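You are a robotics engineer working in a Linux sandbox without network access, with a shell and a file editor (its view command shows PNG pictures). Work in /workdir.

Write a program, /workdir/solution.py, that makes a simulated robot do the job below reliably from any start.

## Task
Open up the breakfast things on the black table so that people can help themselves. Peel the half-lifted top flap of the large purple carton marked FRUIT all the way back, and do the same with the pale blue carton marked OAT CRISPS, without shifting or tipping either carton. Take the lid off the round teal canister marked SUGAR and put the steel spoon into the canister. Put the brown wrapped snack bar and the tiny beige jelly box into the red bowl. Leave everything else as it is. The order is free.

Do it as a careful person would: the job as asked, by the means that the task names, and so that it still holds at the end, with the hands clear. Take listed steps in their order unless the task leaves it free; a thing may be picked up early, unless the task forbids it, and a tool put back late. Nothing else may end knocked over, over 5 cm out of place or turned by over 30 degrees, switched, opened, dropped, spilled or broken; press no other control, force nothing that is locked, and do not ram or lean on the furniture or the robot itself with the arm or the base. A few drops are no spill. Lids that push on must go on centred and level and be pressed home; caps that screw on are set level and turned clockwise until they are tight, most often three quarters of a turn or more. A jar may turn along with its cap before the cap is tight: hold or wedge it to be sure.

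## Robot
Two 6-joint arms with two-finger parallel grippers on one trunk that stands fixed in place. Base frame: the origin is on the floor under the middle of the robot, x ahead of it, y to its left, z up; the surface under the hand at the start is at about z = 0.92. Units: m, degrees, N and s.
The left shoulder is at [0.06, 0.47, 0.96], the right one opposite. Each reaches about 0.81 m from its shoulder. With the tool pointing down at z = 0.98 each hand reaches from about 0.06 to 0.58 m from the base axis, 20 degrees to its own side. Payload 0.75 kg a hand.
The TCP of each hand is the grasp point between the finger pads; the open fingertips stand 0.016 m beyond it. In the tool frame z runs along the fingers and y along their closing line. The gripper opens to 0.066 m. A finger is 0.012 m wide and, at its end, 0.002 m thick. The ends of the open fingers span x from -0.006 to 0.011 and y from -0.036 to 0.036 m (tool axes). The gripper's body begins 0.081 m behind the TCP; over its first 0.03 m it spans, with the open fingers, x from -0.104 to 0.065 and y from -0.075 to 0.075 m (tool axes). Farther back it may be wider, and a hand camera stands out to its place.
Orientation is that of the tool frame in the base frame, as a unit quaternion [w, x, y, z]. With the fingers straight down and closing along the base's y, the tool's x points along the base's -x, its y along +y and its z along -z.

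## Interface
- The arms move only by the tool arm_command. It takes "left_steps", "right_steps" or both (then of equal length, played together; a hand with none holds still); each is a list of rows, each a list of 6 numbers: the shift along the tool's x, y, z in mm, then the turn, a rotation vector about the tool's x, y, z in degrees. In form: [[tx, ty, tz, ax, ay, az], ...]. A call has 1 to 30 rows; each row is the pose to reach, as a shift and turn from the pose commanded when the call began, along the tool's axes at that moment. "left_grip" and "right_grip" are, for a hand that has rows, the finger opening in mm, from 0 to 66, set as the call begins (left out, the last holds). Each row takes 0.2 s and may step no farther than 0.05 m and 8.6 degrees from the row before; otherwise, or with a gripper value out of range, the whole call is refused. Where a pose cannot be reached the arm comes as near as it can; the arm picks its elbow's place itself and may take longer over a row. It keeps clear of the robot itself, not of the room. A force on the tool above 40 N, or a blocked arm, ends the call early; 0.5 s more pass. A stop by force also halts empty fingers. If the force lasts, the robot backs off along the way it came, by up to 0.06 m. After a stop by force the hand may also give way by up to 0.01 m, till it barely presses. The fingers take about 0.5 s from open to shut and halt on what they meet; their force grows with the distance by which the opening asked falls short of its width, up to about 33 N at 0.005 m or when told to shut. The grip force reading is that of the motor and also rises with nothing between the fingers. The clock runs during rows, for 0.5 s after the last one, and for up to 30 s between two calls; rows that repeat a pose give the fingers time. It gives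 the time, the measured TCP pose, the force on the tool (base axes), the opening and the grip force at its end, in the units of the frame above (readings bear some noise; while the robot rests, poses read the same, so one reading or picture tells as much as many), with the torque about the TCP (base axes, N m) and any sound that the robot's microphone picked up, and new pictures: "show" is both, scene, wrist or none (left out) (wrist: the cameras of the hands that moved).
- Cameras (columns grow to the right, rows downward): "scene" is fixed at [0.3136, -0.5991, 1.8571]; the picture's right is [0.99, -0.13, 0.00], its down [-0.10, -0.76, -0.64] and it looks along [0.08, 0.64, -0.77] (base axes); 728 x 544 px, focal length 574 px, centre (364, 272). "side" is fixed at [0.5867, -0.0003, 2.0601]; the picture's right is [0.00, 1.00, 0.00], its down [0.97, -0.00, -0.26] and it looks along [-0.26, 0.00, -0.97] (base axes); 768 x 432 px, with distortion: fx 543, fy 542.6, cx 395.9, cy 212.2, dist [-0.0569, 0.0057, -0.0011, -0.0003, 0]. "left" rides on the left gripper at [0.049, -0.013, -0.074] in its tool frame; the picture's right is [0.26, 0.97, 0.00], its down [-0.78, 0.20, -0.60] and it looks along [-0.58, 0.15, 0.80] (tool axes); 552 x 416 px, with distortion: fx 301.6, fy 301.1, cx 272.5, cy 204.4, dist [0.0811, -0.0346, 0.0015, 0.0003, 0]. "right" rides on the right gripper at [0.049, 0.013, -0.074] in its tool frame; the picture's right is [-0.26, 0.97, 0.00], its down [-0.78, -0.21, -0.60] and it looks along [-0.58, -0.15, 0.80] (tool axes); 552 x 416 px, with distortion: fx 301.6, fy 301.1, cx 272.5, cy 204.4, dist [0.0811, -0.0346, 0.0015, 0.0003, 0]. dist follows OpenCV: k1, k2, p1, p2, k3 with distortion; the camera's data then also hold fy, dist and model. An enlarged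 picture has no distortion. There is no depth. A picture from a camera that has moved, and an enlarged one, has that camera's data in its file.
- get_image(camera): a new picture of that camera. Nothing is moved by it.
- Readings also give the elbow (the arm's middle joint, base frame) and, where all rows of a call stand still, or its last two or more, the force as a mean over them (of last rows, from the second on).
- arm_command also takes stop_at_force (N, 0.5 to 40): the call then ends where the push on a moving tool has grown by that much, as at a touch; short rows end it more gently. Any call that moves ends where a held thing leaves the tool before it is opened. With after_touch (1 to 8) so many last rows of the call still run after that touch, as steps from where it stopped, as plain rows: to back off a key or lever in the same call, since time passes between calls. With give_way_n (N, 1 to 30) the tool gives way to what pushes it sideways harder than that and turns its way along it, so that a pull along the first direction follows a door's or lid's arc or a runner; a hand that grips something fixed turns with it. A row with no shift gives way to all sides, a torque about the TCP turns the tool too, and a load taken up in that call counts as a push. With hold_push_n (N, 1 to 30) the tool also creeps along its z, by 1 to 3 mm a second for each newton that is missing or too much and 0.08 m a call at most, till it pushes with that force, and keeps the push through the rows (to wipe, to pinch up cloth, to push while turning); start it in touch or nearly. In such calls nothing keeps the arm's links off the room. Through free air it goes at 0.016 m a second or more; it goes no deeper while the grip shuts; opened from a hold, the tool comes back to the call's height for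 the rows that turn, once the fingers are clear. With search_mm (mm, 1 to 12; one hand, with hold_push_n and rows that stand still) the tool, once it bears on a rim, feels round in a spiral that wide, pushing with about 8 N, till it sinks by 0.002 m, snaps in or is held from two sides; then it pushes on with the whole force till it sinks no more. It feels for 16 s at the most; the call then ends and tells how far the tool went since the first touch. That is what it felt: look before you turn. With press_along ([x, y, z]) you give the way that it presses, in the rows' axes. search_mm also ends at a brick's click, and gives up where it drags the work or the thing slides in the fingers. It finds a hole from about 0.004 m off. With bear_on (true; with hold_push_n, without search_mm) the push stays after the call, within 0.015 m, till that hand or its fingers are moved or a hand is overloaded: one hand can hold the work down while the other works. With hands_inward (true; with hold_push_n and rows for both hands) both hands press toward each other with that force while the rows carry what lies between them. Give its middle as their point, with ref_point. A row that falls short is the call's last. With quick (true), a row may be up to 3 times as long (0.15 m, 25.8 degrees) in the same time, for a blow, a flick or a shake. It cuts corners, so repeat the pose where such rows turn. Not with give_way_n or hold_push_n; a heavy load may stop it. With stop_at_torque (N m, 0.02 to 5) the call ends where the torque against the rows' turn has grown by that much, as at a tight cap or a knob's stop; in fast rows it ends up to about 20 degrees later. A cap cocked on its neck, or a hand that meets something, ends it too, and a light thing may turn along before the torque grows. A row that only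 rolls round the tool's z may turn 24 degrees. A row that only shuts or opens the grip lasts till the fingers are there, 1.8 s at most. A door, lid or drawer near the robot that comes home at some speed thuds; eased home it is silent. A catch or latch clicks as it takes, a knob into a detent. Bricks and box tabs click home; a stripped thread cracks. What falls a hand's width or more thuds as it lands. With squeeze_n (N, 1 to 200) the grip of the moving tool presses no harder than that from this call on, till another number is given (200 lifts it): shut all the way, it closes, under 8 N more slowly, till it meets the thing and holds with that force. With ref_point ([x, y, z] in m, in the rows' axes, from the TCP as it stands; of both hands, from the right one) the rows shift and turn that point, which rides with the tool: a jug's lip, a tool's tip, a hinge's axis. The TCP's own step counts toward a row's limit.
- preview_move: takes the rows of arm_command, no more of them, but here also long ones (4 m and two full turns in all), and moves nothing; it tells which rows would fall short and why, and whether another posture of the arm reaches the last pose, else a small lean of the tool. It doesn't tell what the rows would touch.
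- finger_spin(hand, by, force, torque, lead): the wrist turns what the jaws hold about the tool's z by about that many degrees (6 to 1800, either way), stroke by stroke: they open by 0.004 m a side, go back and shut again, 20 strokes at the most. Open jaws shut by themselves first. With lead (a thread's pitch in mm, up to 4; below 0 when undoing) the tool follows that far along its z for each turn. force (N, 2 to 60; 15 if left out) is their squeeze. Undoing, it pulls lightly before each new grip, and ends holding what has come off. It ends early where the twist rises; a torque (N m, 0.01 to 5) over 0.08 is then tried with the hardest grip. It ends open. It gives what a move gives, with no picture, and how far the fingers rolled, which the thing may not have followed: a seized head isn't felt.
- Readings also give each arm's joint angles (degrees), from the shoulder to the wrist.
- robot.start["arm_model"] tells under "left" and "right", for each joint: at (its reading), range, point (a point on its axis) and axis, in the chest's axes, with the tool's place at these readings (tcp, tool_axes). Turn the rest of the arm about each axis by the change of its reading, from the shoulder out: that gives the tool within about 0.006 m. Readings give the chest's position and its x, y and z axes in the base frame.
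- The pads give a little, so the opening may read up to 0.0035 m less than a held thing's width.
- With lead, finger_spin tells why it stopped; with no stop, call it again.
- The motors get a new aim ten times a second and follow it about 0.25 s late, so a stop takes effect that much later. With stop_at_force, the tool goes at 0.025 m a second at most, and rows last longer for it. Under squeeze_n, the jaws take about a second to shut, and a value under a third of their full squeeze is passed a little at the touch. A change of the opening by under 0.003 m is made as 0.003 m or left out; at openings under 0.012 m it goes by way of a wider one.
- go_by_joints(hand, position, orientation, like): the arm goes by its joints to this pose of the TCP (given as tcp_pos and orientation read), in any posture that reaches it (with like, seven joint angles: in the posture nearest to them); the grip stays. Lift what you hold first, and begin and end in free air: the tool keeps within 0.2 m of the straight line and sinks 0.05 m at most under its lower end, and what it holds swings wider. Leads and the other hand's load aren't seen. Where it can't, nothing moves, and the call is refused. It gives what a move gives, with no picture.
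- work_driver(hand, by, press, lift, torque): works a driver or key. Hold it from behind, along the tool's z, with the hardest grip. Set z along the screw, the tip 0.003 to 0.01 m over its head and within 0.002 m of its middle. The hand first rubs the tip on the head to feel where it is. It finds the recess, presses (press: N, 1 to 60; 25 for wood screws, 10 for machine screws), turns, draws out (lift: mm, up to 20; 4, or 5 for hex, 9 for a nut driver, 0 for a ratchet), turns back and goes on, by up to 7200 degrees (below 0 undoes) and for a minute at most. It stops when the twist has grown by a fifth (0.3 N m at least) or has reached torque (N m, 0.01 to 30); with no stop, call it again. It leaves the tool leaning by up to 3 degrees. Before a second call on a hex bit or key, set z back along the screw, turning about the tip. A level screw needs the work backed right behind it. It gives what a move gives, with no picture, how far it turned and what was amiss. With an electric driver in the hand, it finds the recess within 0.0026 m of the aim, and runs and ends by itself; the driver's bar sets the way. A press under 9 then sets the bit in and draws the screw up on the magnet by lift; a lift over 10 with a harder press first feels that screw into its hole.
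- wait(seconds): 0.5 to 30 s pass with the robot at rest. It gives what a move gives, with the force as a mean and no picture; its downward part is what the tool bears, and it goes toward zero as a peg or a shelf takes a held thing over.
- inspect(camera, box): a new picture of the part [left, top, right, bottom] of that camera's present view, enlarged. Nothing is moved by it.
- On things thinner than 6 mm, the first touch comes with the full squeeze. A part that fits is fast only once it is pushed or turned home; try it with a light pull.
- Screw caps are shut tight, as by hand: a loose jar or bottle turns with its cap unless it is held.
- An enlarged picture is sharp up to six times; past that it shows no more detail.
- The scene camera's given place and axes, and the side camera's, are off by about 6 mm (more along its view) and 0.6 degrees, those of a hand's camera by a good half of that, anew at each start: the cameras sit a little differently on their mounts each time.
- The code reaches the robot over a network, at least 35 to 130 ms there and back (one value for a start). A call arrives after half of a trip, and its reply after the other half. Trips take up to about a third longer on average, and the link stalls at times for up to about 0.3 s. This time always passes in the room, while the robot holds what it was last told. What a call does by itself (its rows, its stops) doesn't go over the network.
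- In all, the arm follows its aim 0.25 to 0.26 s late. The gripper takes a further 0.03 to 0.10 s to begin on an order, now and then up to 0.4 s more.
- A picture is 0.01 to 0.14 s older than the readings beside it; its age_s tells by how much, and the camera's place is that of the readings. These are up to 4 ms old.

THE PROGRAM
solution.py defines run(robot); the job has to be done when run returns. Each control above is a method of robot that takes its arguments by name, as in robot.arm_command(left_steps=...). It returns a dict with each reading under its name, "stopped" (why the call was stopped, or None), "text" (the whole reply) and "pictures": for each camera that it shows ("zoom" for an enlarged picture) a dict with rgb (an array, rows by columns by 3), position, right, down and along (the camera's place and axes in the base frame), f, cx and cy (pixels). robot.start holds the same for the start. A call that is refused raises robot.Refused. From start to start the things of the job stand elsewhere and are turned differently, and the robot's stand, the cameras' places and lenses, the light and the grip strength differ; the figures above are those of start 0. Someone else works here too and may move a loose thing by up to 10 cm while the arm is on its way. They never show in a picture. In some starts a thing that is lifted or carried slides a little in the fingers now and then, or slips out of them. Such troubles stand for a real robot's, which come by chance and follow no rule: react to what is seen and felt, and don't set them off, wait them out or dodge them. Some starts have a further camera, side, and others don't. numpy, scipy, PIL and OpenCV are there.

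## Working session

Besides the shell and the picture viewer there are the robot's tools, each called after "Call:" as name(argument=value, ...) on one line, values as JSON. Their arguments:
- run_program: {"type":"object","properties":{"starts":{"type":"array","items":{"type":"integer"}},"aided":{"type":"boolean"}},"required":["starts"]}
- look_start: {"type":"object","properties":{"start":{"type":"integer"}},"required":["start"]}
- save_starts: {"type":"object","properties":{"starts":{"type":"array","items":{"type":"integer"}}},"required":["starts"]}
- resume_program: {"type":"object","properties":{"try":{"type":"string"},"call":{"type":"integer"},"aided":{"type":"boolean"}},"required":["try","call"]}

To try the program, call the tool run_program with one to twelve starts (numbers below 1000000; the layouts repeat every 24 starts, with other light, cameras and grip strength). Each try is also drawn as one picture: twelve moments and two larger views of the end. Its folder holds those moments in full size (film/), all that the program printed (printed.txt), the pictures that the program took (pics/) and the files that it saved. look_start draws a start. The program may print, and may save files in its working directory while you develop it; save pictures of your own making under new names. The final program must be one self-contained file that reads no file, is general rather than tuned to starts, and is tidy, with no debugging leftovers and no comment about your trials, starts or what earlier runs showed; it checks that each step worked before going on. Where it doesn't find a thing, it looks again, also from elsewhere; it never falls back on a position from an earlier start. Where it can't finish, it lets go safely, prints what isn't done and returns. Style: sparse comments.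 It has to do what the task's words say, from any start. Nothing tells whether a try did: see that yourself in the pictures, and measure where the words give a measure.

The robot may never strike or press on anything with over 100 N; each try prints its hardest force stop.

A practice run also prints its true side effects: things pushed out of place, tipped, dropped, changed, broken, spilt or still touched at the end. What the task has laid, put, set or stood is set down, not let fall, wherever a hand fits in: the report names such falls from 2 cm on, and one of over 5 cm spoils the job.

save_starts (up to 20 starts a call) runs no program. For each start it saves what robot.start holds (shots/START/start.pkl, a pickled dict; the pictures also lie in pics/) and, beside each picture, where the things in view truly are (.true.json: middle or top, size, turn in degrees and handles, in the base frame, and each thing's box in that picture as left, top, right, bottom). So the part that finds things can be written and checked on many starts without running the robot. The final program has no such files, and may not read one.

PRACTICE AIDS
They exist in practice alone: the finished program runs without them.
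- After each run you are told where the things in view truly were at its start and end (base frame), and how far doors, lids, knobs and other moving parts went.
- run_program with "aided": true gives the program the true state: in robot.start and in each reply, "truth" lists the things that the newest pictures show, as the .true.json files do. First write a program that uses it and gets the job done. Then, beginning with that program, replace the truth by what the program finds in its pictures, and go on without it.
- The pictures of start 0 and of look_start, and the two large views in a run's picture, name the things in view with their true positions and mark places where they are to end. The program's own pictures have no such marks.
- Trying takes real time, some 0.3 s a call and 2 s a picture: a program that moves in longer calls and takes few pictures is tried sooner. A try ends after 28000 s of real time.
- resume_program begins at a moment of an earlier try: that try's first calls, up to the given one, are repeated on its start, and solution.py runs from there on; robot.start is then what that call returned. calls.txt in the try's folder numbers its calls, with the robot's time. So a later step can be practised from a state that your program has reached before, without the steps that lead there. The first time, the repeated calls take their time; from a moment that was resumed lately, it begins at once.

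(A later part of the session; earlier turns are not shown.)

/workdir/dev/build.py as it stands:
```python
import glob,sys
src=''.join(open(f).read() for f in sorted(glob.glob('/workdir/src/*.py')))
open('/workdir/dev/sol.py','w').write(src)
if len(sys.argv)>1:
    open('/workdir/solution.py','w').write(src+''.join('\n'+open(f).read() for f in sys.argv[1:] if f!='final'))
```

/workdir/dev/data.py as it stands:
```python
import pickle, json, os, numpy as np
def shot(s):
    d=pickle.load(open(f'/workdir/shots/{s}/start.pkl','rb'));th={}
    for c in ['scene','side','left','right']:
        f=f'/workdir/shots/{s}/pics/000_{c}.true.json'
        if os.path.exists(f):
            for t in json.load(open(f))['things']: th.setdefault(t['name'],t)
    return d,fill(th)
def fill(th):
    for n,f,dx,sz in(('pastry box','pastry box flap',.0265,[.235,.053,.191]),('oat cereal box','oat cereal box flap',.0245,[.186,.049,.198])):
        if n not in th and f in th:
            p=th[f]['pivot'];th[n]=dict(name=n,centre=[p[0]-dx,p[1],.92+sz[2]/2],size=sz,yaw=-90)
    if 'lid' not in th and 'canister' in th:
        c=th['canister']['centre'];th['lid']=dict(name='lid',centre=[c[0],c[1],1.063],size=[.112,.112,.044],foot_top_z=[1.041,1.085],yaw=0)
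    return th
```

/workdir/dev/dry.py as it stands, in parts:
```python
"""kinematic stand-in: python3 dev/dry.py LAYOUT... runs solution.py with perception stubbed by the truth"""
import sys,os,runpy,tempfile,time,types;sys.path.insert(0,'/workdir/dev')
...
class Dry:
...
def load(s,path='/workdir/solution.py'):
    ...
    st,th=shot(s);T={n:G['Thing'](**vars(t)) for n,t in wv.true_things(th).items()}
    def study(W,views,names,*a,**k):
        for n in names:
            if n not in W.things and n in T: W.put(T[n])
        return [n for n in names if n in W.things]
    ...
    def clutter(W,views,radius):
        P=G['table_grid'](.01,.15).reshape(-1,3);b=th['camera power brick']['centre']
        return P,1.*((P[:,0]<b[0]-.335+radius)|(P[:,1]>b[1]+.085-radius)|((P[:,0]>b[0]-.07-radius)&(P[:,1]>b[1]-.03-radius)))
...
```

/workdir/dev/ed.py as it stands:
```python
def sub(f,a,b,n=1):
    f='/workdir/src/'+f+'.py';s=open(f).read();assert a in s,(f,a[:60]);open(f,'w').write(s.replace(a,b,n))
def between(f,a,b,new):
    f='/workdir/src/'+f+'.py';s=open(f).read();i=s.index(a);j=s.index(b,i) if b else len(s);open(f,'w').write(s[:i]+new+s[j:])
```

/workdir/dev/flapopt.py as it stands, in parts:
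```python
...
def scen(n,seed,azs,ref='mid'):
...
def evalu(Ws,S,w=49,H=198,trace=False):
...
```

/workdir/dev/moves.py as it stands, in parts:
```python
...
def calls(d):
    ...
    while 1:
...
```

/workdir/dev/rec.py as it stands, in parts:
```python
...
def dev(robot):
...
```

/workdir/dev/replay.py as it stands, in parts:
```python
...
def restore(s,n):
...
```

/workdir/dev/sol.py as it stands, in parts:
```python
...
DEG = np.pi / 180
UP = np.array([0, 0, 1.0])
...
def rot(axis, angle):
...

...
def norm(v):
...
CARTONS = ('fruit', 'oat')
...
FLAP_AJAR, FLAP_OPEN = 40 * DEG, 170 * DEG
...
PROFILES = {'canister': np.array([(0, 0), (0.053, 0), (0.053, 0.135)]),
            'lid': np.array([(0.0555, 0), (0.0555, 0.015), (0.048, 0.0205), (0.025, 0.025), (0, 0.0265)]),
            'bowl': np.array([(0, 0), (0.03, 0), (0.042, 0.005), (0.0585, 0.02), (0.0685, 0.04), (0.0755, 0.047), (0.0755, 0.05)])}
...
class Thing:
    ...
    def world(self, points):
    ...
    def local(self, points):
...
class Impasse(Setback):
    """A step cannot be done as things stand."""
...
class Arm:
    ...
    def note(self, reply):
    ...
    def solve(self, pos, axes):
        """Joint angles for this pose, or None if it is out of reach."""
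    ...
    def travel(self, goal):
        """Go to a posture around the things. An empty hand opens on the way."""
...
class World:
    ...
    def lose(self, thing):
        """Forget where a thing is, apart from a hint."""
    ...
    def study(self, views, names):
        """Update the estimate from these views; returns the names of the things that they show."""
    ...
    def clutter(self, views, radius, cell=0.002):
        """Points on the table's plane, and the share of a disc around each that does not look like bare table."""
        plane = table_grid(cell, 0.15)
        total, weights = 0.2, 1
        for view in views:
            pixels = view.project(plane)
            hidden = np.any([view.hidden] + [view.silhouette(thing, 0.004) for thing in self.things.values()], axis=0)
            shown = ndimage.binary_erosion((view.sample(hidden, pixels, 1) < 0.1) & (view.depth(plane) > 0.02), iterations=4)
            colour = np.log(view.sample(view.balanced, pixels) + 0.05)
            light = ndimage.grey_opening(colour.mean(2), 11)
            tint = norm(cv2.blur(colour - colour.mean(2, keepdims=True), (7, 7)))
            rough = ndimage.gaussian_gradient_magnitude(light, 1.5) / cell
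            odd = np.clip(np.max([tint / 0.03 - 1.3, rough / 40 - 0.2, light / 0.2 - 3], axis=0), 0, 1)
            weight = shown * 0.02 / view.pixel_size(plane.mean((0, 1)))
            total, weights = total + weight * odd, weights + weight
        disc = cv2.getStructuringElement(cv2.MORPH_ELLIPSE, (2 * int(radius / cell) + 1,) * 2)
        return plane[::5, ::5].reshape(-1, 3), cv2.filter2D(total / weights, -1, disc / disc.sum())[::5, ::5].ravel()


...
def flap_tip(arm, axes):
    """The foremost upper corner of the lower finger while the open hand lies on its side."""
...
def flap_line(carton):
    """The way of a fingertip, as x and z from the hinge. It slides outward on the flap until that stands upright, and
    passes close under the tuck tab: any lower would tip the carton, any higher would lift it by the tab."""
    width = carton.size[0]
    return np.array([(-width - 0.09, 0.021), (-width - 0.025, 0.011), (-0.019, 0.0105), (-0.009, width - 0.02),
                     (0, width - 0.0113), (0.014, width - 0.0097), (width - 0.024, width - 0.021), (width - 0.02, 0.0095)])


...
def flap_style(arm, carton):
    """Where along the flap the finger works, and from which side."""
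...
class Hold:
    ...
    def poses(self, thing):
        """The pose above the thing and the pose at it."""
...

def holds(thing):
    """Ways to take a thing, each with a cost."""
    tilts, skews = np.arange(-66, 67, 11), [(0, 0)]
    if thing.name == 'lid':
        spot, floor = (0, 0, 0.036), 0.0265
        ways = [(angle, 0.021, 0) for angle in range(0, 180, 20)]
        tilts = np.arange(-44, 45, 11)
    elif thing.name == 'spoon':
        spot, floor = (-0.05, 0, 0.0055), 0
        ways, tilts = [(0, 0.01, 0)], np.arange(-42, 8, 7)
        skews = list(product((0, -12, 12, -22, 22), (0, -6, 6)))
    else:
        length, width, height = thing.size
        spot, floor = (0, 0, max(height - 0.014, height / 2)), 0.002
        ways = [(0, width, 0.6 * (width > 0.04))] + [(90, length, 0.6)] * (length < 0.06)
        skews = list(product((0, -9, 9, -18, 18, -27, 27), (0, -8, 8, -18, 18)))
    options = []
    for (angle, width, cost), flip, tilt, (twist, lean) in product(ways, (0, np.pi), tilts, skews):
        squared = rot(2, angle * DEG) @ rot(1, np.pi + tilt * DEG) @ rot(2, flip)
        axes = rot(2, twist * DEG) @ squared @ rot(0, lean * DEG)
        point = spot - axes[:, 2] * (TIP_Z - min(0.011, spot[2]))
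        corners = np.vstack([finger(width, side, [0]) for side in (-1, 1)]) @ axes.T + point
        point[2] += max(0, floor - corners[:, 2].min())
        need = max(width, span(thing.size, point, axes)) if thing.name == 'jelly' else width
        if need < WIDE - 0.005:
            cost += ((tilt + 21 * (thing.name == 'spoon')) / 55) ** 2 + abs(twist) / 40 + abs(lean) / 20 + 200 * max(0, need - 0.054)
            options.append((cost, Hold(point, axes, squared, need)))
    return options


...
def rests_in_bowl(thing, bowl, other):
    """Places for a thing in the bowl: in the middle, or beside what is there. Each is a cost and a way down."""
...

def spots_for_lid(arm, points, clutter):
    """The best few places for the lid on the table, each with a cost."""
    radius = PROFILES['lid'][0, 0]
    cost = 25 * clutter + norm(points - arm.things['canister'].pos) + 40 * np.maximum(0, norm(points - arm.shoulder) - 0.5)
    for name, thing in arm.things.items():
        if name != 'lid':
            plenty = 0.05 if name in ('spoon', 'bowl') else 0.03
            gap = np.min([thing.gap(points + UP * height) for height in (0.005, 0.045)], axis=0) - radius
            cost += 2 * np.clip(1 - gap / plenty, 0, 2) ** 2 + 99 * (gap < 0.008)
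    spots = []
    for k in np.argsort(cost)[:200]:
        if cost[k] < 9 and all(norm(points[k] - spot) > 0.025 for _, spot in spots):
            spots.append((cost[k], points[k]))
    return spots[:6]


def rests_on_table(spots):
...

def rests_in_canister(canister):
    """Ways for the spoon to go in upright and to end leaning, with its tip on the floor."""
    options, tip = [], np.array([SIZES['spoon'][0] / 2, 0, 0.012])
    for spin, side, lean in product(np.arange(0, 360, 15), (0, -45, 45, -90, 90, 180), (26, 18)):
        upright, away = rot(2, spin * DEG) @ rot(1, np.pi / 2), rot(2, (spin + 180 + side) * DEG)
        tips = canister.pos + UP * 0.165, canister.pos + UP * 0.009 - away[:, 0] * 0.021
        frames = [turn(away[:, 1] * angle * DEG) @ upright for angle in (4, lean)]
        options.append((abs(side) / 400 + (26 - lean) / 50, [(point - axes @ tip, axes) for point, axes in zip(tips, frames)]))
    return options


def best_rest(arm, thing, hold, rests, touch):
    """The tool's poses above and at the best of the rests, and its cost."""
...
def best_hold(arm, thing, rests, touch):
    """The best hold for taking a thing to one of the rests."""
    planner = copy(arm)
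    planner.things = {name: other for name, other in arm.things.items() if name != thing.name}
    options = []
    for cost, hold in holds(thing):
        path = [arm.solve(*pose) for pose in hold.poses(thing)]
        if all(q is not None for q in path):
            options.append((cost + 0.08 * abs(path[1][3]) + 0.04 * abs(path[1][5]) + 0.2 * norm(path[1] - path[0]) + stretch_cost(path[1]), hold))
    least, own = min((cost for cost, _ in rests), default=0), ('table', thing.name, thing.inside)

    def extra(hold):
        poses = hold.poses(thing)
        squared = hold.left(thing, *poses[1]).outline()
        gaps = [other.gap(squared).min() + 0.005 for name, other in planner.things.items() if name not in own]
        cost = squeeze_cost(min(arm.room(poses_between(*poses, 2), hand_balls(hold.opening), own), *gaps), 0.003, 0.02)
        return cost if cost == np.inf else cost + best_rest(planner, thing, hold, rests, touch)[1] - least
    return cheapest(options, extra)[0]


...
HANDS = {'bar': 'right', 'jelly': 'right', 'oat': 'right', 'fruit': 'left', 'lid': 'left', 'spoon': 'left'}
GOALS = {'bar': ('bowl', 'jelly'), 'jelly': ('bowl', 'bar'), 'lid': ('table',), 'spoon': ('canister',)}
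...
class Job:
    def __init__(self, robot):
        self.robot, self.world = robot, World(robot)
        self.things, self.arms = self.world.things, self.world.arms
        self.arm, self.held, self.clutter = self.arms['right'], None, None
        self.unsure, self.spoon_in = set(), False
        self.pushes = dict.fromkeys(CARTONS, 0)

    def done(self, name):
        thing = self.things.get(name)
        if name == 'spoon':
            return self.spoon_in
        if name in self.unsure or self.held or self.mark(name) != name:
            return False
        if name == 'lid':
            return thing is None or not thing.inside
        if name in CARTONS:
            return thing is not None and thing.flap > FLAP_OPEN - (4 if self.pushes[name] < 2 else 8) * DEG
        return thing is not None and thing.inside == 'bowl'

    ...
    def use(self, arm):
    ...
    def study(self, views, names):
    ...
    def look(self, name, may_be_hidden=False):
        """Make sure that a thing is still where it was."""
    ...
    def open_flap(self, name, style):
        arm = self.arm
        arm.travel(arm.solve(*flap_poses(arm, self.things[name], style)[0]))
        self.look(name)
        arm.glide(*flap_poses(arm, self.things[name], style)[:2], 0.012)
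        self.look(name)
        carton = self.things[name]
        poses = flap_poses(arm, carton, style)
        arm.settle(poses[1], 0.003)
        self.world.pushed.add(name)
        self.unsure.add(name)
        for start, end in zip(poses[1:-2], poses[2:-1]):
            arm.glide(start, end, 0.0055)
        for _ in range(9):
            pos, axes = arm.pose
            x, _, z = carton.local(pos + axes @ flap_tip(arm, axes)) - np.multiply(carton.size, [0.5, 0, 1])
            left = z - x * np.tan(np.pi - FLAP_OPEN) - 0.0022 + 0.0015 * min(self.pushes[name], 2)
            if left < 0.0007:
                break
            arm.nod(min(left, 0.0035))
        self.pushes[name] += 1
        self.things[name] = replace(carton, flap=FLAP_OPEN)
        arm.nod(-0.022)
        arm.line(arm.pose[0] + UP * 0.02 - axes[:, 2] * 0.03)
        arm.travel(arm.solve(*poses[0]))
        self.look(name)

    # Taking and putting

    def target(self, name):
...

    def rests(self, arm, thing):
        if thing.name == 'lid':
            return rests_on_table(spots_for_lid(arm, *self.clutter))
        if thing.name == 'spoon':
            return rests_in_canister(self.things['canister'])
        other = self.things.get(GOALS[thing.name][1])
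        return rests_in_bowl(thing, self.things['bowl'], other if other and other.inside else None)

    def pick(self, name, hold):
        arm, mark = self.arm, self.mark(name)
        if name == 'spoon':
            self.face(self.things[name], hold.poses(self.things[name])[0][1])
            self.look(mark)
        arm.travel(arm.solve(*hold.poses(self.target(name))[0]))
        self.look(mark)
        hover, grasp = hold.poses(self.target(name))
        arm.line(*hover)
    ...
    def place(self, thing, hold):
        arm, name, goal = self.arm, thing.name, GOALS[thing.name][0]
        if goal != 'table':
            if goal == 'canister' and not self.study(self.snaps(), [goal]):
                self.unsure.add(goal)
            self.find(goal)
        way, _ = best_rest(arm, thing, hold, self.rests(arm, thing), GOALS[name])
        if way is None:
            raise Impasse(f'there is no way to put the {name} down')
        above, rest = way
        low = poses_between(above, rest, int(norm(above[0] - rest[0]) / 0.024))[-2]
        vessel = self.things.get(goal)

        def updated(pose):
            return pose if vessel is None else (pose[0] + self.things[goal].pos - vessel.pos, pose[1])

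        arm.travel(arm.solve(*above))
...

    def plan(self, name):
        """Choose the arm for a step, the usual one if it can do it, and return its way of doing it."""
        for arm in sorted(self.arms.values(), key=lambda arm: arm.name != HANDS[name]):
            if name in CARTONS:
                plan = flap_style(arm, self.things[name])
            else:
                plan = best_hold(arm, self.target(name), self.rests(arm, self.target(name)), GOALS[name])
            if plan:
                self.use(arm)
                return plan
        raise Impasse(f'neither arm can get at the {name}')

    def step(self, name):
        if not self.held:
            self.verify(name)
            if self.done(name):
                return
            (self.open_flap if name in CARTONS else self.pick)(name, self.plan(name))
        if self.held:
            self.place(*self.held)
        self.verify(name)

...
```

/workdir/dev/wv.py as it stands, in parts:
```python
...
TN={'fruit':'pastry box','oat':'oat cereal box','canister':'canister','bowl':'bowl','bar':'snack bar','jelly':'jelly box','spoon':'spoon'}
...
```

Call:
run_program(starts=[7,8,20,22,2], aided=true)

```text
start 7: the program ran to its end; ended at 529 s after 475 calls; force stops 0; side effects: none; picture: runs/020_start7/film.png
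truly, at the start (base frame, m): pastry box flap middle [0.587, 0.08, 1.13], turned to 39.6 degrees (shut 0.0, open 170.0); oat cereal box flap middle [0.587, -0.17, 1.135], turned to 39.8 degrees (shut 0.0, open 170.0); canister middle [0.346, 0.02, 0.987], turned -109.0 degrees; spoon middle [0.425, 0.13, 0.929], turned 0.0 degrees; snack bar middle [0.339, -0.364, 0.931], turned 74.0 degrees; bowl middle [0.455, -0.159, 0.946], turned 98.0 degrees; jelly box middle [0.461, -0.39, 0.945], turned -2.0 degrees; sponge middle [0.57, -0.495, 0.936]; raisin box middle [0.347, -0.788, 0.987], turned 0.0 degrees; camera power brick middle [0.595, 0.385, 0.935], turned -90.0 degrees; shortbread box middle [0.583, -0.675, 0.957], turned -87.0 degrees; can of soup middle [0.478, -0.79, 0.975], turned -70.0 degrees; right table drawer middle [0.425, -0.58, 0.781], slid to 0.0 (shut 0.0, open 0.33); camera mains cord middle [0.416, 0.474, 0.761]; oat cereal box middle [0.585, -0.17, 1.019], turned -90.0 degrees
truly, at the end (base frame, m): pastry box flap middle [0.642, 0.08, 1.117], turned to 170.0 degrees (shut 0.0, open 170.0); oat cereal box flap middle [0.638, -0.17, 1.124], turned to 170.0 degrees (shut 0.0, open 170.0); canister middle [0.345, 0.019, 0.987], turned -109.0 degrees; spoon middle [0.359, 0.0, 1.01], turned 129.0 degrees; snack bar middle [0.454, -0.161, 0.961], turned 59.0 degrees; bowl middle [0.455, -0.159, 0.946], turned 98.0 degrees; jelly box middle [0.428, -0.143, 0.966], turned 59.0 degrees; lid middle [0.36, 0.254, 0.942], turned -88.0 degrees; sponge middle [0.57, -0.495, 0.936]; raisin box middle [0.347, -0.788, 0.987], turned 0.0 degrees; camera power brick middle [0.595, 0.385, 0.935], turned -90.0 degrees; shortbread box middle [0.583, -0.675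, 0.957], turned -87.0 degrees; camera mains cord middle [0.416, 0.474, 0.761]; can of soup middle [0.478, -0.79, 0.975], turned -70.0 degrees; right table drawer middle [0.425, -0.58, 0.781], slid to 0.0 (shut 0.0, open 0.33); oat cereal box middle [0.585, -0.17, 1.019], turned -90.0 degrees
truly, parts that move: pastry box flap turns from 0 (shut) to 170 (open) degrees: 39.6 at the start, 39.6 to 170 on the way, 170 at the end; oat cereal box flap turns from 0 (shut) to 170 (open) degrees: 39.8 at the start, 39.8 to 170 on the way, 170 at the end; right table drawer slides from 0 (shut) to 330 (open) mm: 0 at the start, 0 to 0 on the way, 0 at the end; left table drawer slides from 0 (shut) to 330 (open) mm: 0 at the start, 0 to 0 on the way, 0 at the end
All done.

start 8: the program ran to its end; ended at 570 s after 514 calls; force stops 0; side effects: none; picture: runs/020_start8/film.png
truly, at the start (base frame, m): pastry box flap middle [0.552, 0.064, 1.13], turned to 39.6 degrees (shut 0.0, open 170.0); oat cereal box flap middle [0.552, -0.186, 1.135], turned to 39.8 degrees (shut 0.0, open 170.0); canister middle [0.435, 0.001, 0.987], turned 7.0 degrees; spoon middle [0.353, 0.143, 0.929], turned -179.0 degrees; snack bar middle [0.38, -0.296, 0.931], turned 0.0 degrees; bowl middle [0.352, -0.185, 0.946], turned 7.0 degrees; jelly box middle [0.41, -0.389, 0.945], turned 82.0 degrees; raisin box middle [0.347, -0.688, 0.987], turned 0.0 degrees; can of soup middle [0.478, -0.69, 0.975], turned -70.0 degrees; sponge middle [0.57, -0.395, 0.936]; shortbread box middle [0.583, -0.575, 0.957], turned -87.0 degrees; camera power brick middle [0.595, 0.485, 0.935], turned -90.0 degrees; rice cake box middle [0.365, -0.816, 1.005], turned -96.0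 degrees; right table drawer middle [0.425, -0.48, 0.781], slid to 0.0 (shut 0.0, open 0.33); oat cereal box middle [0.55, -0.186, 1.019], turned -90.0 degrees; camera mains cord middle [0.416, 0.574, 0.761]
truly, at the end (base frame, m): pastry box flap middle [0.606, 0.064, 1.12], turned to 164.7 degrees (shut 0.0, open 170.0); oat cereal box flap middle [0.602, -0.186, 1.124], turned to 170.0 degrees (shut 0.0, open 170.0); canister middle [0.436, 0.001, 0.987], turned 6.0 degrees; spoon middle [0.452, -0.013, 1.009], turned 135.0 degrees; snack bar middle [0.349, -0.187, 0.961], turned -135.0 degrees; bowl middle [0.352, -0.185, 0.946], turned 6.0 degrees; jelly box middle [0.372, -0.208, 0.964], turned 45.0 degrees; raisin box middle [0.347, -0.688, 0.987], turned 0.0 degrees; lid middle [0.37, 0.273, 0.942], turned 27.0 degrees; can of soup middle [0.478, -0.69, 0.975], turned -70.0 degrees; sponge middle [0.57, -0.395, 0.936]; shortbread box middle [0.583, -0.575, 0.957], turned -87.0 degrees; camera power brick middle [0.595, 0.485, 0.935], turned -90.0 degrees; rice cake box middle [0.365, -0.816, 1.005], turned -96.0 degrees; right table drawer middle [0.425, -0.48, 0.781], slid to 0.0 (shut 0.0, open 0.33); oat cereal box middle [0.55, -0.186, 1.019], turned -90.0 degrees
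truly, parts that move: pastry box flap turns from 0 (shut) to 170 (open) degrees: 39.6 at the start, 39.6 to 164.7 on the way, 164.7 at the end; oat cereal box flap turns from 0 (shut) to 170 (open) degrees: 39.8 at the start, 39.8 to 170 on the way, 170 at the end; right table drawer slides from 0 (shut) to 330 (open) mm: 0 at the start, 0 to 0 on the way, 0 at the end; left table drawer slides from 0 (shut) to 330 (open) mm: 0 at the start, 0 to 0 on the way, 0 at the end
Setback: the jelly has moved
All done.

start 20: the program ran to its end; ended at 480 s after 413 calls; force stops 0; side effects: none; picture: runs/020_start20/film.png
truly, at the start (base frame, m): pastry box flap middle [0.552, 0.119, 1.13], turned to 39.6 degrees (shut 0.0, open 170.0); oat cereal box flap middle [0.552, -0.131, 1.135], turned to 39.8 degrees (shut 0.0, open 170.0); canister middle [0.372, 0.051, 0.987], turned -102.0 degrees; spoon middle [0.314, 0.237, 0.929], turned 63.0 degrees; snack bar middle [0.411, -0.335, 0.931], turned -76.0 degrees; bowl middle [0.408, -0.126, 0.946], turned 80.0 degrees; jelly box middle [0.623, -0.27, 0.945], turned -72.0 degrees; raisin box middle [0.347, -0.688, 0.987], turned 0.0 degrees; can of soup middle [0.478, -0.69, 0.975], turned -70.0 degrees; sponge middle [0.57, -0.395, 0.936]; shortbread box middle [0.583, -0.575, 0.957], turned -87.0 degrees; camera power brick middle [0.595, 0.485, 0.935], turned -90.0 degrees; rice cake box middle [0.365, -0.816, 1.005], turned -96.0 degrees; right table drawer middle [0.425, -0.48, 0.781], slid to 0.0 (shut 0.0, open 0.33); pastry pack middle [0.539, 0.173, 0.994], turned -90.0 degrees; camera mains cord middle [0.416, 0.574, 0.761]
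truly, at the end (base frame, m): pastry box flap middle [0.607, 0.119, 1.117], turned to 170.0 degrees (shut 0.0, open 170.0); oat cereal box flap middle [0.604, -0.131, 1.124], turned to 170.0 degrees (shut 0.0, open 170.0); canister middle [0.372, 0.051, 0.987], turned -102.0 degrees; spoon middle [0.352, 0.189, 0.929], turned 66.0 degrees; snack bar middle [0.411, -0.128, 0.961], turned -138.0 degrees; bowl middle [0.408, -0.128, 0.946], turned 79.0 degrees; jelly box middle [0.382, -0.098, 0.979], turned -45.0 degrees; raisin box middle [0.347, -0.688, 0.987], turned 0.0 degrees; lid middle [0.469, 0.35, 0.942], turned -62.0 degrees; can of soup middle [0.478, -0.69, 0.975], turned -70.0 degrees; sponge middle [0.57, -0.395, 0.936]; camera power brick middle [0.595, 0.485, 0.935], turned -90.0 degrees; shortbread box middle [0.583, -0.575, 0.957], turned -87.0 degrees; rice cake box middle [0.365, -0.816, 1.005], turned -96.0 degrees; right table drawer middle [0.425, -0.48, 0.781], slid to 0.0 (shut 0.0, open 0.33); pastry pack middle [0.539, 0.173, 0.994], turned -90.0 degrees
truly, parts that move: pastry box flap turns from 0 (shut) to 170 (open) degrees: 39.6 at the start, 39.6 to 170 on the way, 170 at the end; oat cereal box flap turns from 0 (shut) to 170 (open) degrees: 39.8 at the start, 39.8 to 170 on the way, 170 at the end; right table drawer slides from 0 (shut) to 330 (open) mm: 0 at the start, 0 to 0 on the way, 0 at the end; left table drawer slides from 0 (shut) to 330 (open) mm: 0 at the start, 0 to 0 on the way, 0 at the end
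Setback: the spoon has moved
Setback: neither arm can get at the spoon
Setback: neither arm can get at the spoon
Setback: neither arm can get at the spoon
Not done: spoon into the canister.

start 22: the program ran to its end; ended at 513 s after 454 calls; force stops 0; side effects: none; picture: runs/020_start22/film.png
truly, at the start (base frame, m): pastry box flap middle [0.552, 0.184, 1.13], turned to 39.6 degrees (shut 0.0, open 170.0); oat cereal box flap middle [0.552, -0.066, 1.135], turned to 39.8 degrees (shut 0.0, open 170.0); canister middle [0.442, 0.108, 0.987], turned -6.0 degrees; spoon middle [0.41, 0.274, 0.929], turned 46.0 degrees; snack bar middle [0.402, -0.305, 0.931], turned 38.0 degrees; bowl middle [0.426, -0.059, 0.946], turned -80.0 degrees; jelly box middle [0.5, -0.227, 0.945], turned -80.0 degrees; sponge middle [0.57, -0.495, 0.936]; raisin box middle [0.347, -0.788, 0.987], turned 0.0 degrees; pastry pack middle [0.539, 0.238, 0.994], turned -90.0 degrees; camera power brick middle [0.595, 0.385, 0.935], turned -90.0 degrees; pastry pack middle [0.561, 0.238, 0.994], turned -90.0 degrees; lid middle [0.442, 0.108, 1.063], turned -6.0 degrees; shortbread box middle [0.583, -0.675, 0.957], turned -87.0 degrees; can of soup middle [0.478, -0.79, 0.975], turned -70.0 degrees; pastry box middle [0.55, 0.184, 1.015], turned -90.0 degrees
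truly, at the end (base frame, m): pastry box flap middle [0.605, 0.184, 1.121], turned to 162.5 degrees (shut 0.0, open 170.0); oat cereal box flap middle [0.602, -0.066, 1.124], turned to 170.0 degrees (shut 0.0, open 170.0); canister middle [0.442, 0.108, 0.987], turned -6.0 degrees; spoon middle [0.457, 0.092, 1.009], turned 133.0 degrees; snack bar middle [0.421, -0.055, 0.963], turned 41.0 degrees; bowl middle [0.426, -0.058, 0.946], turned -80.0 degrees; jelly box middle [0.443, -0.078, 0.956], turned -142.0 degrees; lid middle [0.349, 0.392, 0.942], turned 15.0 degrees; sponge middle [0.57, -0.495, 0.936]; raisin box middle [0.347, -0.788, 0.987], turned 0.0 degrees; pastry pack middle [0.539, 0.238, 0.994], turned -90.0 degrees; camera power brick middle [0.595, 0.385, 0.935], turned -90.0 degrees; pastry pack middle [0.561, 0.238, 0.994], turned -90.0 degrees; shortbread box middle [0.583, -0.675, 0.957], turned -87.0 degrees; can of soup middle [0.478, -0.79, 0.975], turned -70.0 degrees; pastry box middle [0.55, 0.184, 1.015], turned -90.0 degrees
truly, parts that move: pastry box flap turns from 0 (shut) to 170 (open) degrees: 39.6 at the start, 39.6 to 162.5 on the way, 162.5 at the end; oat cereal box flap turns from 0 (shut) to 170 (open) degrees: 39.8 at the start, 39.8 to 170 on the way, 170 at the end; right table drawer slides from 0 (shut) to 330 (open) mm: 0 at the start, 0 to 0 on the way, 0 at the end; left table drawer slides from 0 (shut) to 330 (open) mm: 0 at the start, 0 to 0 on the way, 0 at the end
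All done.

start 2: the program ran to its end; ended at 533 s after 508 calls; force stops 0; side effects: none; picture: runs/020_start2/film.png
truly, at the start (base frame, m): pastry box flap middle [0.552, 0.214, 1.13], turned to 39.6 degrees (shut 0.0, open 170.0); oat cereal box flap middle [0.552, -0.036, 1.135], turned to 39.8 degrees (shut 0.0, open 170.0); canister middle [0.434, 0.149, 0.987], turned -89.0 degrees; spoon middle [0.444, 0.359, 0.929], turned -91.0 degrees; snack bar middle [0.345, -0.193, 0.931], turned 74.0 degrees; bowl middle [0.376, -0.009, 0.946], turned 172.0 degrees; jelly box middle [0.566, -0.304, 0.945], turned 17.0 degrees; raisin box middle [0.347, -0.688, 0.987], turned 0.0 degrees; can of soup middle [0.478, -0.69, 0.975], turned -70.0 degrees; sponge middle [0.57, -0.395, 0.936]; lid middle [0.434, 0.149, 1.063], turned -89.0 degrees; shortbread box middle [0.583, -0.575, 0.957], turned -87.0 degrees; pastry pack middle [0.561, 0.268, 0.994], turned -90.0 degrees; camera power brick middle [0.595, 0.485, 0.935], turned -90.0 degrees; rice cake box middle [0.365, -0.816, 1.005], turned -96.0 degrees; pastry box middle [0.55, 0.214, 1.015], turned -90.0 degrees
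truly, at the end (base frame, m): pastry box flap middle [0.606, 0.214, 1.117], turned to 170.0 degrees (shut 0.0, open 170.0); oat cereal box flap middle [0.603, -0.036, 1.124], turned to 169.2 degrees (shut 0.0, open 170.0); canister middle [0.434, 0.149, 0.987], turned -90.0 degrees; spoon middle [0.451, 0.134, 1.009], turned 135.0 degrees; snack bar middle [0.379, -0.01, 0.962], turned 58.0 degrees; bowl middle [0.376, -0.009, 0.946], turned 172.0 degrees; jelly box middle [0.351, 0.006, 0.963], turned 58.0 degrees; lid middle [0.339, 0.496, 0.942], turned -50.0 degrees; raisin box middle [0.347, -0.688, 0.987], turned 0.0 degrees; can of soup middle [0.478, -0.69, 0.975], turned -70.0 degrees; pastry pack middle [0.539, 0.268, 0.994], turned -90.0 degrees; sponge middle [0.57, -0.395, 0.936]; pastry pack middle [0.561, 0.268, 0.994], turned -90.0 degrees; shortbread box middle [0.583, -0.575, 0.957], turned -87.0 degrees; camera power brick middle [0.595, 0.485, 0.935], turned -90.0 degrees; pastry box middle [0.55, 0.214, 1.015], turned -90.0 degrees
truly, parts that move: pastry box flap turns from 0 (shut) to 170 (open) degrees: 39.6 at the start, 39.6 to 170 on the way, 170 at the end; oat cereal box flap turns from 0 (shut) to 170 (open) degrees: 39.8 at the start, 39.8 to 169.2 on the way, 169.2 at the end; right table drawer slides from 0 (shut) to 330 (open) mm: 0 at the start, 0 to 0 on the way, 0 at the end; left table drawer slides from 0 (shut) to 330 (open) mm: 0 at the start, 0 to 0 on the way, 0 at the end
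Setback: the jelly is not in view
All done.
```

```bash
cd /workdir && cat > dev/rep.py <<'E'
"""one line per run: carton sway, flap truth(est), falls at release, moves, setbacks"""
import sys,glob,re,pickle;sys.path.insert(0,'/workdir/dev')
import numpy as np
from moves import calls
N={'fruit':'pastry box flap','oat':'oat cereal box flap'}
def one(d):
    L=calls(d);txt=open(d+'/dev.txt').read();out=d[5:]
    for k,n in N.items():
        P=np.array([t['pivot']+[t['now']] for m,kw,r in L for t in r.get('truth') or [] if t['name']==n]);D=(P[:,:3]-P[0,:3])*1000
        est=[x for x in re.findall(k+r" \S+ fl(\d+)\((\d+)\)",'\n'.join(l for l in txt.split('\n') if "['%s'] found"%k in l)) if int(x[1])>60]
        out+=' %s sway+%.0f-%.0f end%.0f,%.0f fl%s'%(k[:3],D[:,0].max(),-D[:,0].min(),*D[-1,:2],'>'.join('%s(%s)'%(b,a) for a,b in dict.fromkeys(est)))
    last={};falls=[];prev={'left':66,'right':66}
    for i,(m,kw,r) in enumerate(L):
        T={t['name']:np.array(t['centre']) for t in r.get('truth') or [] if t['name'] in('snack bar','jelly box','lid','spoon','bowl','canister')}
        for h in prev:
            g=kw.get(h+'_grip')
            if g is not None:
                if prev[h]==0 and g>0:
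                    tcp=np.array(r[h+'_tcp_pos']);c=[n for n in T if n in last and n not in('bowl','canister') and np.linalg.norm(last[n]-tcp)<.08]
                    if c: n=min(c,key=lambda n:np.linalg.norm(last[n]-tcp));after=[np.array(t['centre']) for _,_,r2 in L[i:i+3] for t in r2.get('truth') or [] if t['name']==n][-1];falls.append('%s%.0f'%(n[:3],1000*(last[n][2]-after[2])))
                prev[h]=g
        last.update(T)
    pr=[l.replace('Setback: ','').replace('the ','') for l in open(d+'/printed.txt').read().strip().split('\n')]
    return out+' falls '+','.join(falls)+' | '+'; '.join(dict.fromkeys(pr))[:150]
if __name__=='__main__':
    for d in sorted(glob.glob('runs/%s_start*'%sys.argv[1])): print(one(d))
E
python3 dev/rep.py 020; python3 dev/moves.py runs/020_start* | cut -c1-120; grep -n "study" runs/020_start2/dev.txt | grep "'jelly'" | cut -c1-110 | head; grep -n "study" runs/020_start8/dev.txt | grep "\['jelly'" | cut -c1-110 | head
```

```text
020_start2 fru sway+0-1 end0,0 fl146(146)>156(156)>170(170) oat sway+1--0 end1,0 fl164(165)>169(170) falls sna1,jel12,lid1,spo8 | jelly is not in view; All done.
020_start20 fru sway+0--0 end0,0 fl163(164)>170(171) oat sway+4--0 end2,-1 fl150(152)>150(151)>170(171) falls sna4,jel-2,lid0 | spoon has moved; neither arm can get at spoon; Not done: spoon into canister.
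020_start22 fru sway+0--0 end0,0 fl157(158)>162(164) oat sway+6--0 end1,0 fl170(171) falls sna0,jel17,lid0,spo8 | All done.
020_start7 fru sway+0-1 end0,0 fl165(167)>165(166)>170(171) oat sway+5--0 end1,0 fl163(163)>170(169) falls sna6,jel11,lid1,spo4 | All done.
020_start8 fru sway+0--0 end0,0 fl157(161)>165(168) oat sway+3--0 end1,0 fl145(147)>145(146)>170(171) falls sna4,jel14,lid1,spo10 | jelly has moved; All done.
020_start2 #67..68 jelly box [ 0.566 -0.304  0.945] [ 0.518 -0.3    0.945] arm_command
20_start20 #400..401 spoon [0.314 0.237 0.929] [0.352 0.189 0.929] arm_command
20_start22 #412..413 spoon [0.41  0.274 0.929] [0.42  0.265 0.929] arm_command
020_start7 #374..375 spoon [0.425 0.13  0.929] [0.423 0.105 0.929] arm_command
020_start8 #73..74 jelly box [ 0.41  -0.389  0.945] [ 0.451 -0.358  0.945] arm_command
16:  study15 ['spoon', 'oat', 'bar', 'jelly', 'fruit', 'canister', 'bowl'] found ['bowl', 'canister', 'fruit',
19:  study17 ['bowl', 'canister', 'fruit', 'oat', 'bar', 'jelly', 'spoon'] found ['bowl', 'canister', 'fruit',
75:  study67 ['bowl', 'canister', 'fruit', 'oat', 'jelly', 'spoon'] found ['bowl', 'canister', 'fruit', 'oat',
80:  study71 ['jelly'] found [] :: jelly 60,-7/2 cpu0.4
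85:  study75 ['jelly', ''] found ['jelly'] :: jelly 1,-3/-0 cpu0.4
90:  study79 ['jelly'] found ['jelly'] :: jelly 1,-2/-0 cpu0.3
98:  study86 ['jelly'] found ['jelly'] :: jelly 1,-2/-0 cpu0.3
140:  study125 ['jelly', 'bowl'] found ['bowl', 'jelly'] :: bowl 3,-3/0 | jelly 5,-5/-4 cpu0.5
16:  study15 ['jelly', 'fruit', 'bar', 'oat', 'bowl', 'spoon', 'canister'] found ['bowl', 'canister', 'fruit',
81:  study72 ['jelly'] found ['jelly'] :: jelly 0,1/0 cpu0.5
90:  study80 ['jelly'] found ['jelly'] :: jelly 0,2/-0 cpu0.4
96:  study85 ['jelly'] found ['jelly'] :: jelly 0,1/-0 cpu0.5
105:  study93 ['jelly'] found ['jelly'] :: jelly 0,1/-0 cpu0.5
146:  study131 ['jelly', 'bowl'] found ['bowl', 'jelly'] :: bowl 1,-1/0 | jelly -5,-1/2 cpu0.5
```

```bash
cd /workdir && cat > dev/t_end.py <<'E'
"""believed low tip corner against the true flap in the last calls of each push"""
from replay import *
import replay
from moves import calls
for d in sorted(glob.glob('runs/%s_start*'%sys.argv[1])):
    L=calls(d);replay.rdir=lambda s:d
    for n in sorted(int(f[-7:-4]) for f in glob.glob(d+'/study_*.pkl')):
        if not all(m=='arm_command' for m,_,_ in L[n:n+22]): continue
        J,views,names,truth=restore(0,n)
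        if len(names)!=1 or names[0] not in CARTONS: continue
        J.world.study(views,names);k=names[0];arm=views[0].camera;c=J.things[k];out=[]
        for m,kw,r in L[n:]:
            if m!='arm_command': break
            T=[t for t in r['truth'] if t['name']==TN[k]+' flap'][0];arm.note(r);pos,axes=arm.pose
            x,_,z=c.local(pos+axes@flap_tip(arm,axes))-np.multiply(c.size,[.5,0,1]);a=T['now']*DEG
            out.append('%.0f,%.0f:%.0f'%(x*1000,z*1000,T['now']))
        print(d[9:],k[:3],' '.join(out[-int(sys.argv[2])-3:-3]))
E
OMP_NUM_THREADS=1 python3 dev/t_end.py 020 8
```

```text
start2 oat 21,32:124 25,28:131 24,25:134 22,19:140 20,14:145 16,10:149 13,7:155 11,4:164
start2 oat 25,29:164 23,24:164 22,20:164 20,18:164 18,13:164 16,10:164 12,7:164 10,3:169
start2 fru 26,27:133 23,23:134 20,20:135 18,17:136 16,14:137 12,9:140 10,7:141 7,4:146
start2 fru 25,26:146 23,23:146 21,20:146 18,16:146 16,14:146 13,10:146 10,7:150 8,4:156
start2 fru 25,25:156 23,22:156 19,18:156 17,15:156 14,11:156 11,9:156 9,6:157 5,2:170
start20 oat 22,26:129 20,22:130 18,19:131 15,16:131 13,11:136 11,8:139 9,5:146 8,4:148
start20 oat 17,35:150 22,35:150 25,24:150 23,18:150 21,14:150 18,10:154 16,6:164 14,4:170
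start20 fru 27,26:138 25,24:139 22,20:141 20,17:142 18,14:144 15,11:149 13,8:153 10,5:163
start20 fru 27,25:163 26,23:163 24,20:163 23,16:163 20,13:163 18,10:163 15,6:163 12,3:170
start22 oat 22,23:137 21,21:139 18,16:142 15,12:147 12,9:153 9,6:162 9,5:165 8,4:170
start22 fru 26,26:136 24,23:137 21,20:138 18,15:141 15,12:143 11,7:150 9,5:156 9,4:156
start22 fru 26,27:157 23,24:157 21,20:157 19,17:157 15,13:157 11,9:157 9,7:157 6,3:157
start22 fru 26,27:157 24,24:157 21,20:157 19,18:157 16,14:157 13,10:157 10,7:157 7,3:162
start7 oat 23,25:134 21,19:138 18,15:142 16,12:146 14,10:148 10,5:159 10,5:161 10,4:162
start7 oat 21,20:163 18,17:163 15,13:163 13,10:163 10,7:163 6,3:163 5,3:170 5,3:170
start7 fru 26,27:136 25,24:138 23,21:139 21,18:141 17,14:143 15,10:151 12,8:156 9,4:165
start7 fru 25,25:165 24,22:165 22,18:165 21,16:165 18,12:165 15,9:165 13,6:165 11,3:170
start7 fru 
start8 oat 24,25:131 22,22:132 19,18:133 18,16:134 15,13:136 11,9:138 9,5:141 7,4:145
start8 oat 21,23:145 18,20:145 16,16:145 13,12:145 10,9:145 7,5:145 4,2:145 4,2:145
start8 oat 23,25:145 20,21:145 17,17:145 16,15:145 13,12:145 10,8:145 7,5:145 4,2:170
start8 fru 24,25:134 22,22:135 21,19:138 19,16:140 17,13:142 15,10:146 12,6:152 10,4:157
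start8 fru 23,23:157 20,20:157 19,17:157 17,14:157 15,11:157 13,8:157 9,4:158 9,3:164
```

```bash
cd /workdir && python3 - <<'E'
import sys;sys.path.insert(0,'/workdir/dev')
from ed import *
sub('h_plan',"(0.014, width - 0.0097), (width - 0.024, width - 0.021), (width - 0.02, 0.0095)])","(0.014, width - 0.0097), (width - 0.022, width - 0.019),\n                     (width - 0.015, 0.019), (width - 0.022, 0.007)])")
sub('h_plan','''def holds(thing):
    """Ways to take a thing, each with a cost."""
    tilts, skews = np.arange(-66, 67, 11), [(0, 0)]
    if thing.name == 'lid':
        spot, floor = (0, 0, 0.036), 0.0265
        ways = [(angle, 0.021, 0) for angle in range(0, 180, 20)]
        tilts = np.arange(-44, 45, 11)
    elif thing.name == 'spoon':
        spot, floor = (-0.05, 0, 0.0055), 0
        ways, tilts = [(0, 0.01, 0)], np.arange(-42, 8, 7)
        skews = list(product((0, -12, 12, -22, 22), (0, -6, 6)))
    else:
        length, width, height = thing.size
        spot, floor = (0, 0, max(height - 0.014, height / 2)), 0.002
        ways = [(0, width, 0.6 * (width > 0.04))] + [(90, length, 0.6)] * (length < 0.06)
        skews = list(product((0, -9, 9, -18, 18, -27, 27), (0, -8, 8, -18, 18)))
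    options = []
    for (angle, width, cost), flip, tilt, (twist, lean) in product(ways, (0, np.pi), tilts, skews):
''','''def holds(thing, goal):
    """Ways to take a thing, each with a cost."""
    tilts, skews, liked = np.arange(-44, 45, 11), [(0, 0)], 0
    if thing.name == 'lid':
        spots, floor = [(0, 0, 0.036)], 0.0265
        ways = [(angle, 0.021, 0) for angle in range(0, 180, 20)]
    elif thing.name == 'spoon':
        spots, floor, ways = [(-0.05, 0, 0.0055), (-0.02, 0, 0.0085), (0.005, 0, 0.012)], 0, [(0, 0.01, 0)]
        skews = [(0, 0), (-12, 0), (12, 0), (-22, 0), (22, 0), (0, -6), (0, 6)]
        if goal == 'canister':
            spots, tilts, liked = spots[:1], np.arange(-42, 1, 7), -21
    else:
        length, width, height = thing.size
        spots, floor, tilts = [(0, 0, max(height - 0.014, height / 2))], 0.002, np.arange(-66, 67, 11)
        ways = [(0, width, 0.6 * (width > 0.04))] + [(90, length, 0.6)] * (length < 0.06)
        skews = list(product((0, -9, 9, -18, 18, -27, 27), (0, -8, 8, -18, 18)))
    options = []
    for spot, (angle, width, cost), flip, tilt, (twist, lean) in product(spots, ways, (0, np.pi), tilts, skews):
''')
sub('h_plan',"((tilt + 21 * (thing.name == 'spoon')) / 55)","((tilt - liked) / 55)")
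sub('h_plan',"for cost, hold in holds(thing):","for cost, hold in holds(thing, touch[0]):")
between('h_plan','def spots_for_lid','def rests_in_canister','''def rests_on_table(arm, thing, points, clutter):
    """The freest places on the table. A thing that is to be taken up again needs room for the hand as well."""
    balls = [(0, height, PROFILES['lid'][0, 0]) for height in (0.005, 0.045)]
    if thing.size:
        balls = [(share * thing.size[0], 0.01, 0.03) for share in (-0.35, 0, 0.35)] + [(-0.07 * (thing.name == 'spoon'), 0.085, 0.07)]
    crowding = []
    for _, height, radius in balls:
        cost = 25 * clutter * (height < 0.05)
        for name, other in arm.things.items():
            if name != thing.name:
                gap = other.gap(points.reshape(-1, 3) + UP * height).reshape(clutter.shape) - radius
                cost = cost + 2 * np.clip(1 - gap / (0.05 if name in ('spoon', 'bowl') else 0.03), 0, 2) ** 2 + 99 * (gap < 0.008)
        crowding.append(cost)
    options, cell = [], norm(points[0, 1] - points[0, 0])
    for yaw in np.arange(0, 360, 20) * DEG:
        frame = rot(2, yaw)
        cost = np.max([ndimage.shift(each, -ball[0] * frame[:2, 0] / cell, order=0, cval=99) for ball, each in zip(balls, crowding)], 0)
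        cost += norm((points - thing.pos)[..., :2]) + 40 * np.maximum(0, norm(points - arm.shoulder) - 0.5)
        for _ in range(5):
            spot = points.reshape(-1, 3)[cost.argmin()]
            if cost.min() < 9:
                options.append((cost.min(), [(spot + UP * 0.06, frame), (spot, frame)]))
            cost[norm(points - spot) < 0.025] = 99
    return options


''')
sub('g_world',"return plane[::5, ::5].reshape(-1, 3), cv2.filter2D(total / weights, -1, disc / disc.sum())[::5, ::5].ravel()","return plane[::5, ::5], cv2.filter2D(total / weights, -1, disc / disc.sum())[::5, ::5]")
between('i_job','    def rests(self','    def pick','''    def rests(self, arm, thing, goal):
        if goal == 'table':
            return rests_on_table(arm, thing, *self.clutter)
        if goal == 'canister':
            return rests_in_canister(self.things[goal])
        other = self.things.get(GOALS[thing.name][1])
        return rests_in_bowl(thing, self.things[goal], other if other and other.inside else None)

''')
sub('i_job','''        way, _ = best_rest(arm, thing, hold, self.rests(arm, thing), GOALS[name])
        if way is None:
''','''        way, _ = best_rest(arm, thing, hold, self.rests(arm, thing, goal), GOALS[name])
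        if way is None:
            goal = 'table'
            way, _ = best_rest(arm, thing, hold, self.rests(arm, thing, goal), (goal,))
        if way is None:
''')
sub('i_job',"        if name == 'spoon':\n            self.world.lose(replace(thing, pos=vessel.pos))","        if goal == 'canister':\n            self.world.lose(replace(thing, pos=vessel.pos))")
between('i_job','    def plan(self','    def step','''    def plan(self, name):
        """Choose the arm for a step and return its way of doing it. A thing in an awkward place first goes to a better one."""
        arms = sorted(self.arms.values(), key=lambda arm: arm.name != HANDS[name])
        for goal, arm in product(dict.fromkeys([GOALS.get(name), ('table',)]), arms):
            if name in CARTONS:
                plan = flap_style(arm, self.things[name])
            else:
                plan = best_hold(arm, self.target(name), self.rests(arm, self.target(name), goal[0]), goal)
            if plan:
                self.use(arm)
                return plan
        raise Impasse(f'neither arm can get at the {name}')

''')
sub('i_job',"self.pushes = dict.fromkeys(CARTONS, 0)","self.deeper = dict.fromkeys(CARTONS, 0.0)")
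sub('i_job',"(4 if self.pushes[name] < 2 else 8)","(3 if self.deeper[name] < 0.004 else 8)")
sub('i_job',"- 0.0022 + 0.0015 * min(self.pushes[name], 2)","- 0.0015 + min(self.deeper[name], 0.005)")
sub('i_job',"        self.pushes[name] += 1\n","")
sub('i_job','''        arm.travel(arm.solve(*poses[0]))
        self.look(name)
''','''        arm.travel(arm.solve(*poses[0]))
        self.look(name)
        self.deeper[name] += np.clip(x * (FLAP_OPEN - self.things[name].flap), 0.001, 0.003)
''')
s=open('dev/dry.py').read().replace("P=G['table_grid'](.01,.15).reshape(-1,3)","P=G['table_grid'](.01,.15)").replace("P[:,0]","P[...,0]").replace("P[:,1]","P[...,1]")
s=s.replace("    def study(W,views","    for m_ in os.environ.get('MOVE','').split():\n        n_,x_,y_,a_=m_.split(',');T[n_].pos[:2]=float(x_),float(y_);T[n_].yaw=float(a_)*np.pi/180\n    def study(W,views")
open('dev/dry.py','w').write(s)
E
python3 dev/build.py final; export OMP_NUM_THREADS=1; MOVE="spoon,.352,.189,66" python3 dev/dry.py 20; python3 dev/dry.py 21 7 0 5;  cat > /tmp/v.py <<'E'
import sys;sys.path.insert(0,'/workdir/dev')
from flapopt import *
V={'A':[(-52,10.5),(-19,10.5),(-9,29),(0,37.7),(14,39.3),(25,28),(29,10)],
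'B':[(-52,10.5),(-19,10.5),(-9,29),(0,37.7),(14,39.3),(27,30),(34,19),(28,8)]}
for k,W in V.items():
    S=scen(400,5,[0,12,25,40]);S['mu'][:]=1;S['M0'][:]=8;th,fw,bw,ex=[x[0] for x in evalu([np.array(W,float)],S)];print(k,np.percentile(fw,[50,90,97]).round(1),(th<145).mean())
E
ROLL=.4 python3 /tmp/v.py
```

```text
L20 calls 285 rows 1175 pics 111 t31 All done.
L21 calls 284 rows 1153 pics 106 t11 All done.
L7 calls 249 rows 990 pics 97 t4 All done.
L0 calls 246 rows 974 pics 97 t7 All done.
L5 calls 245 rows 946 pics 97 t6 All done.
A [1.2 2.8 3.4] 0.0
B [2.  3.9 4.7] 0.0
```

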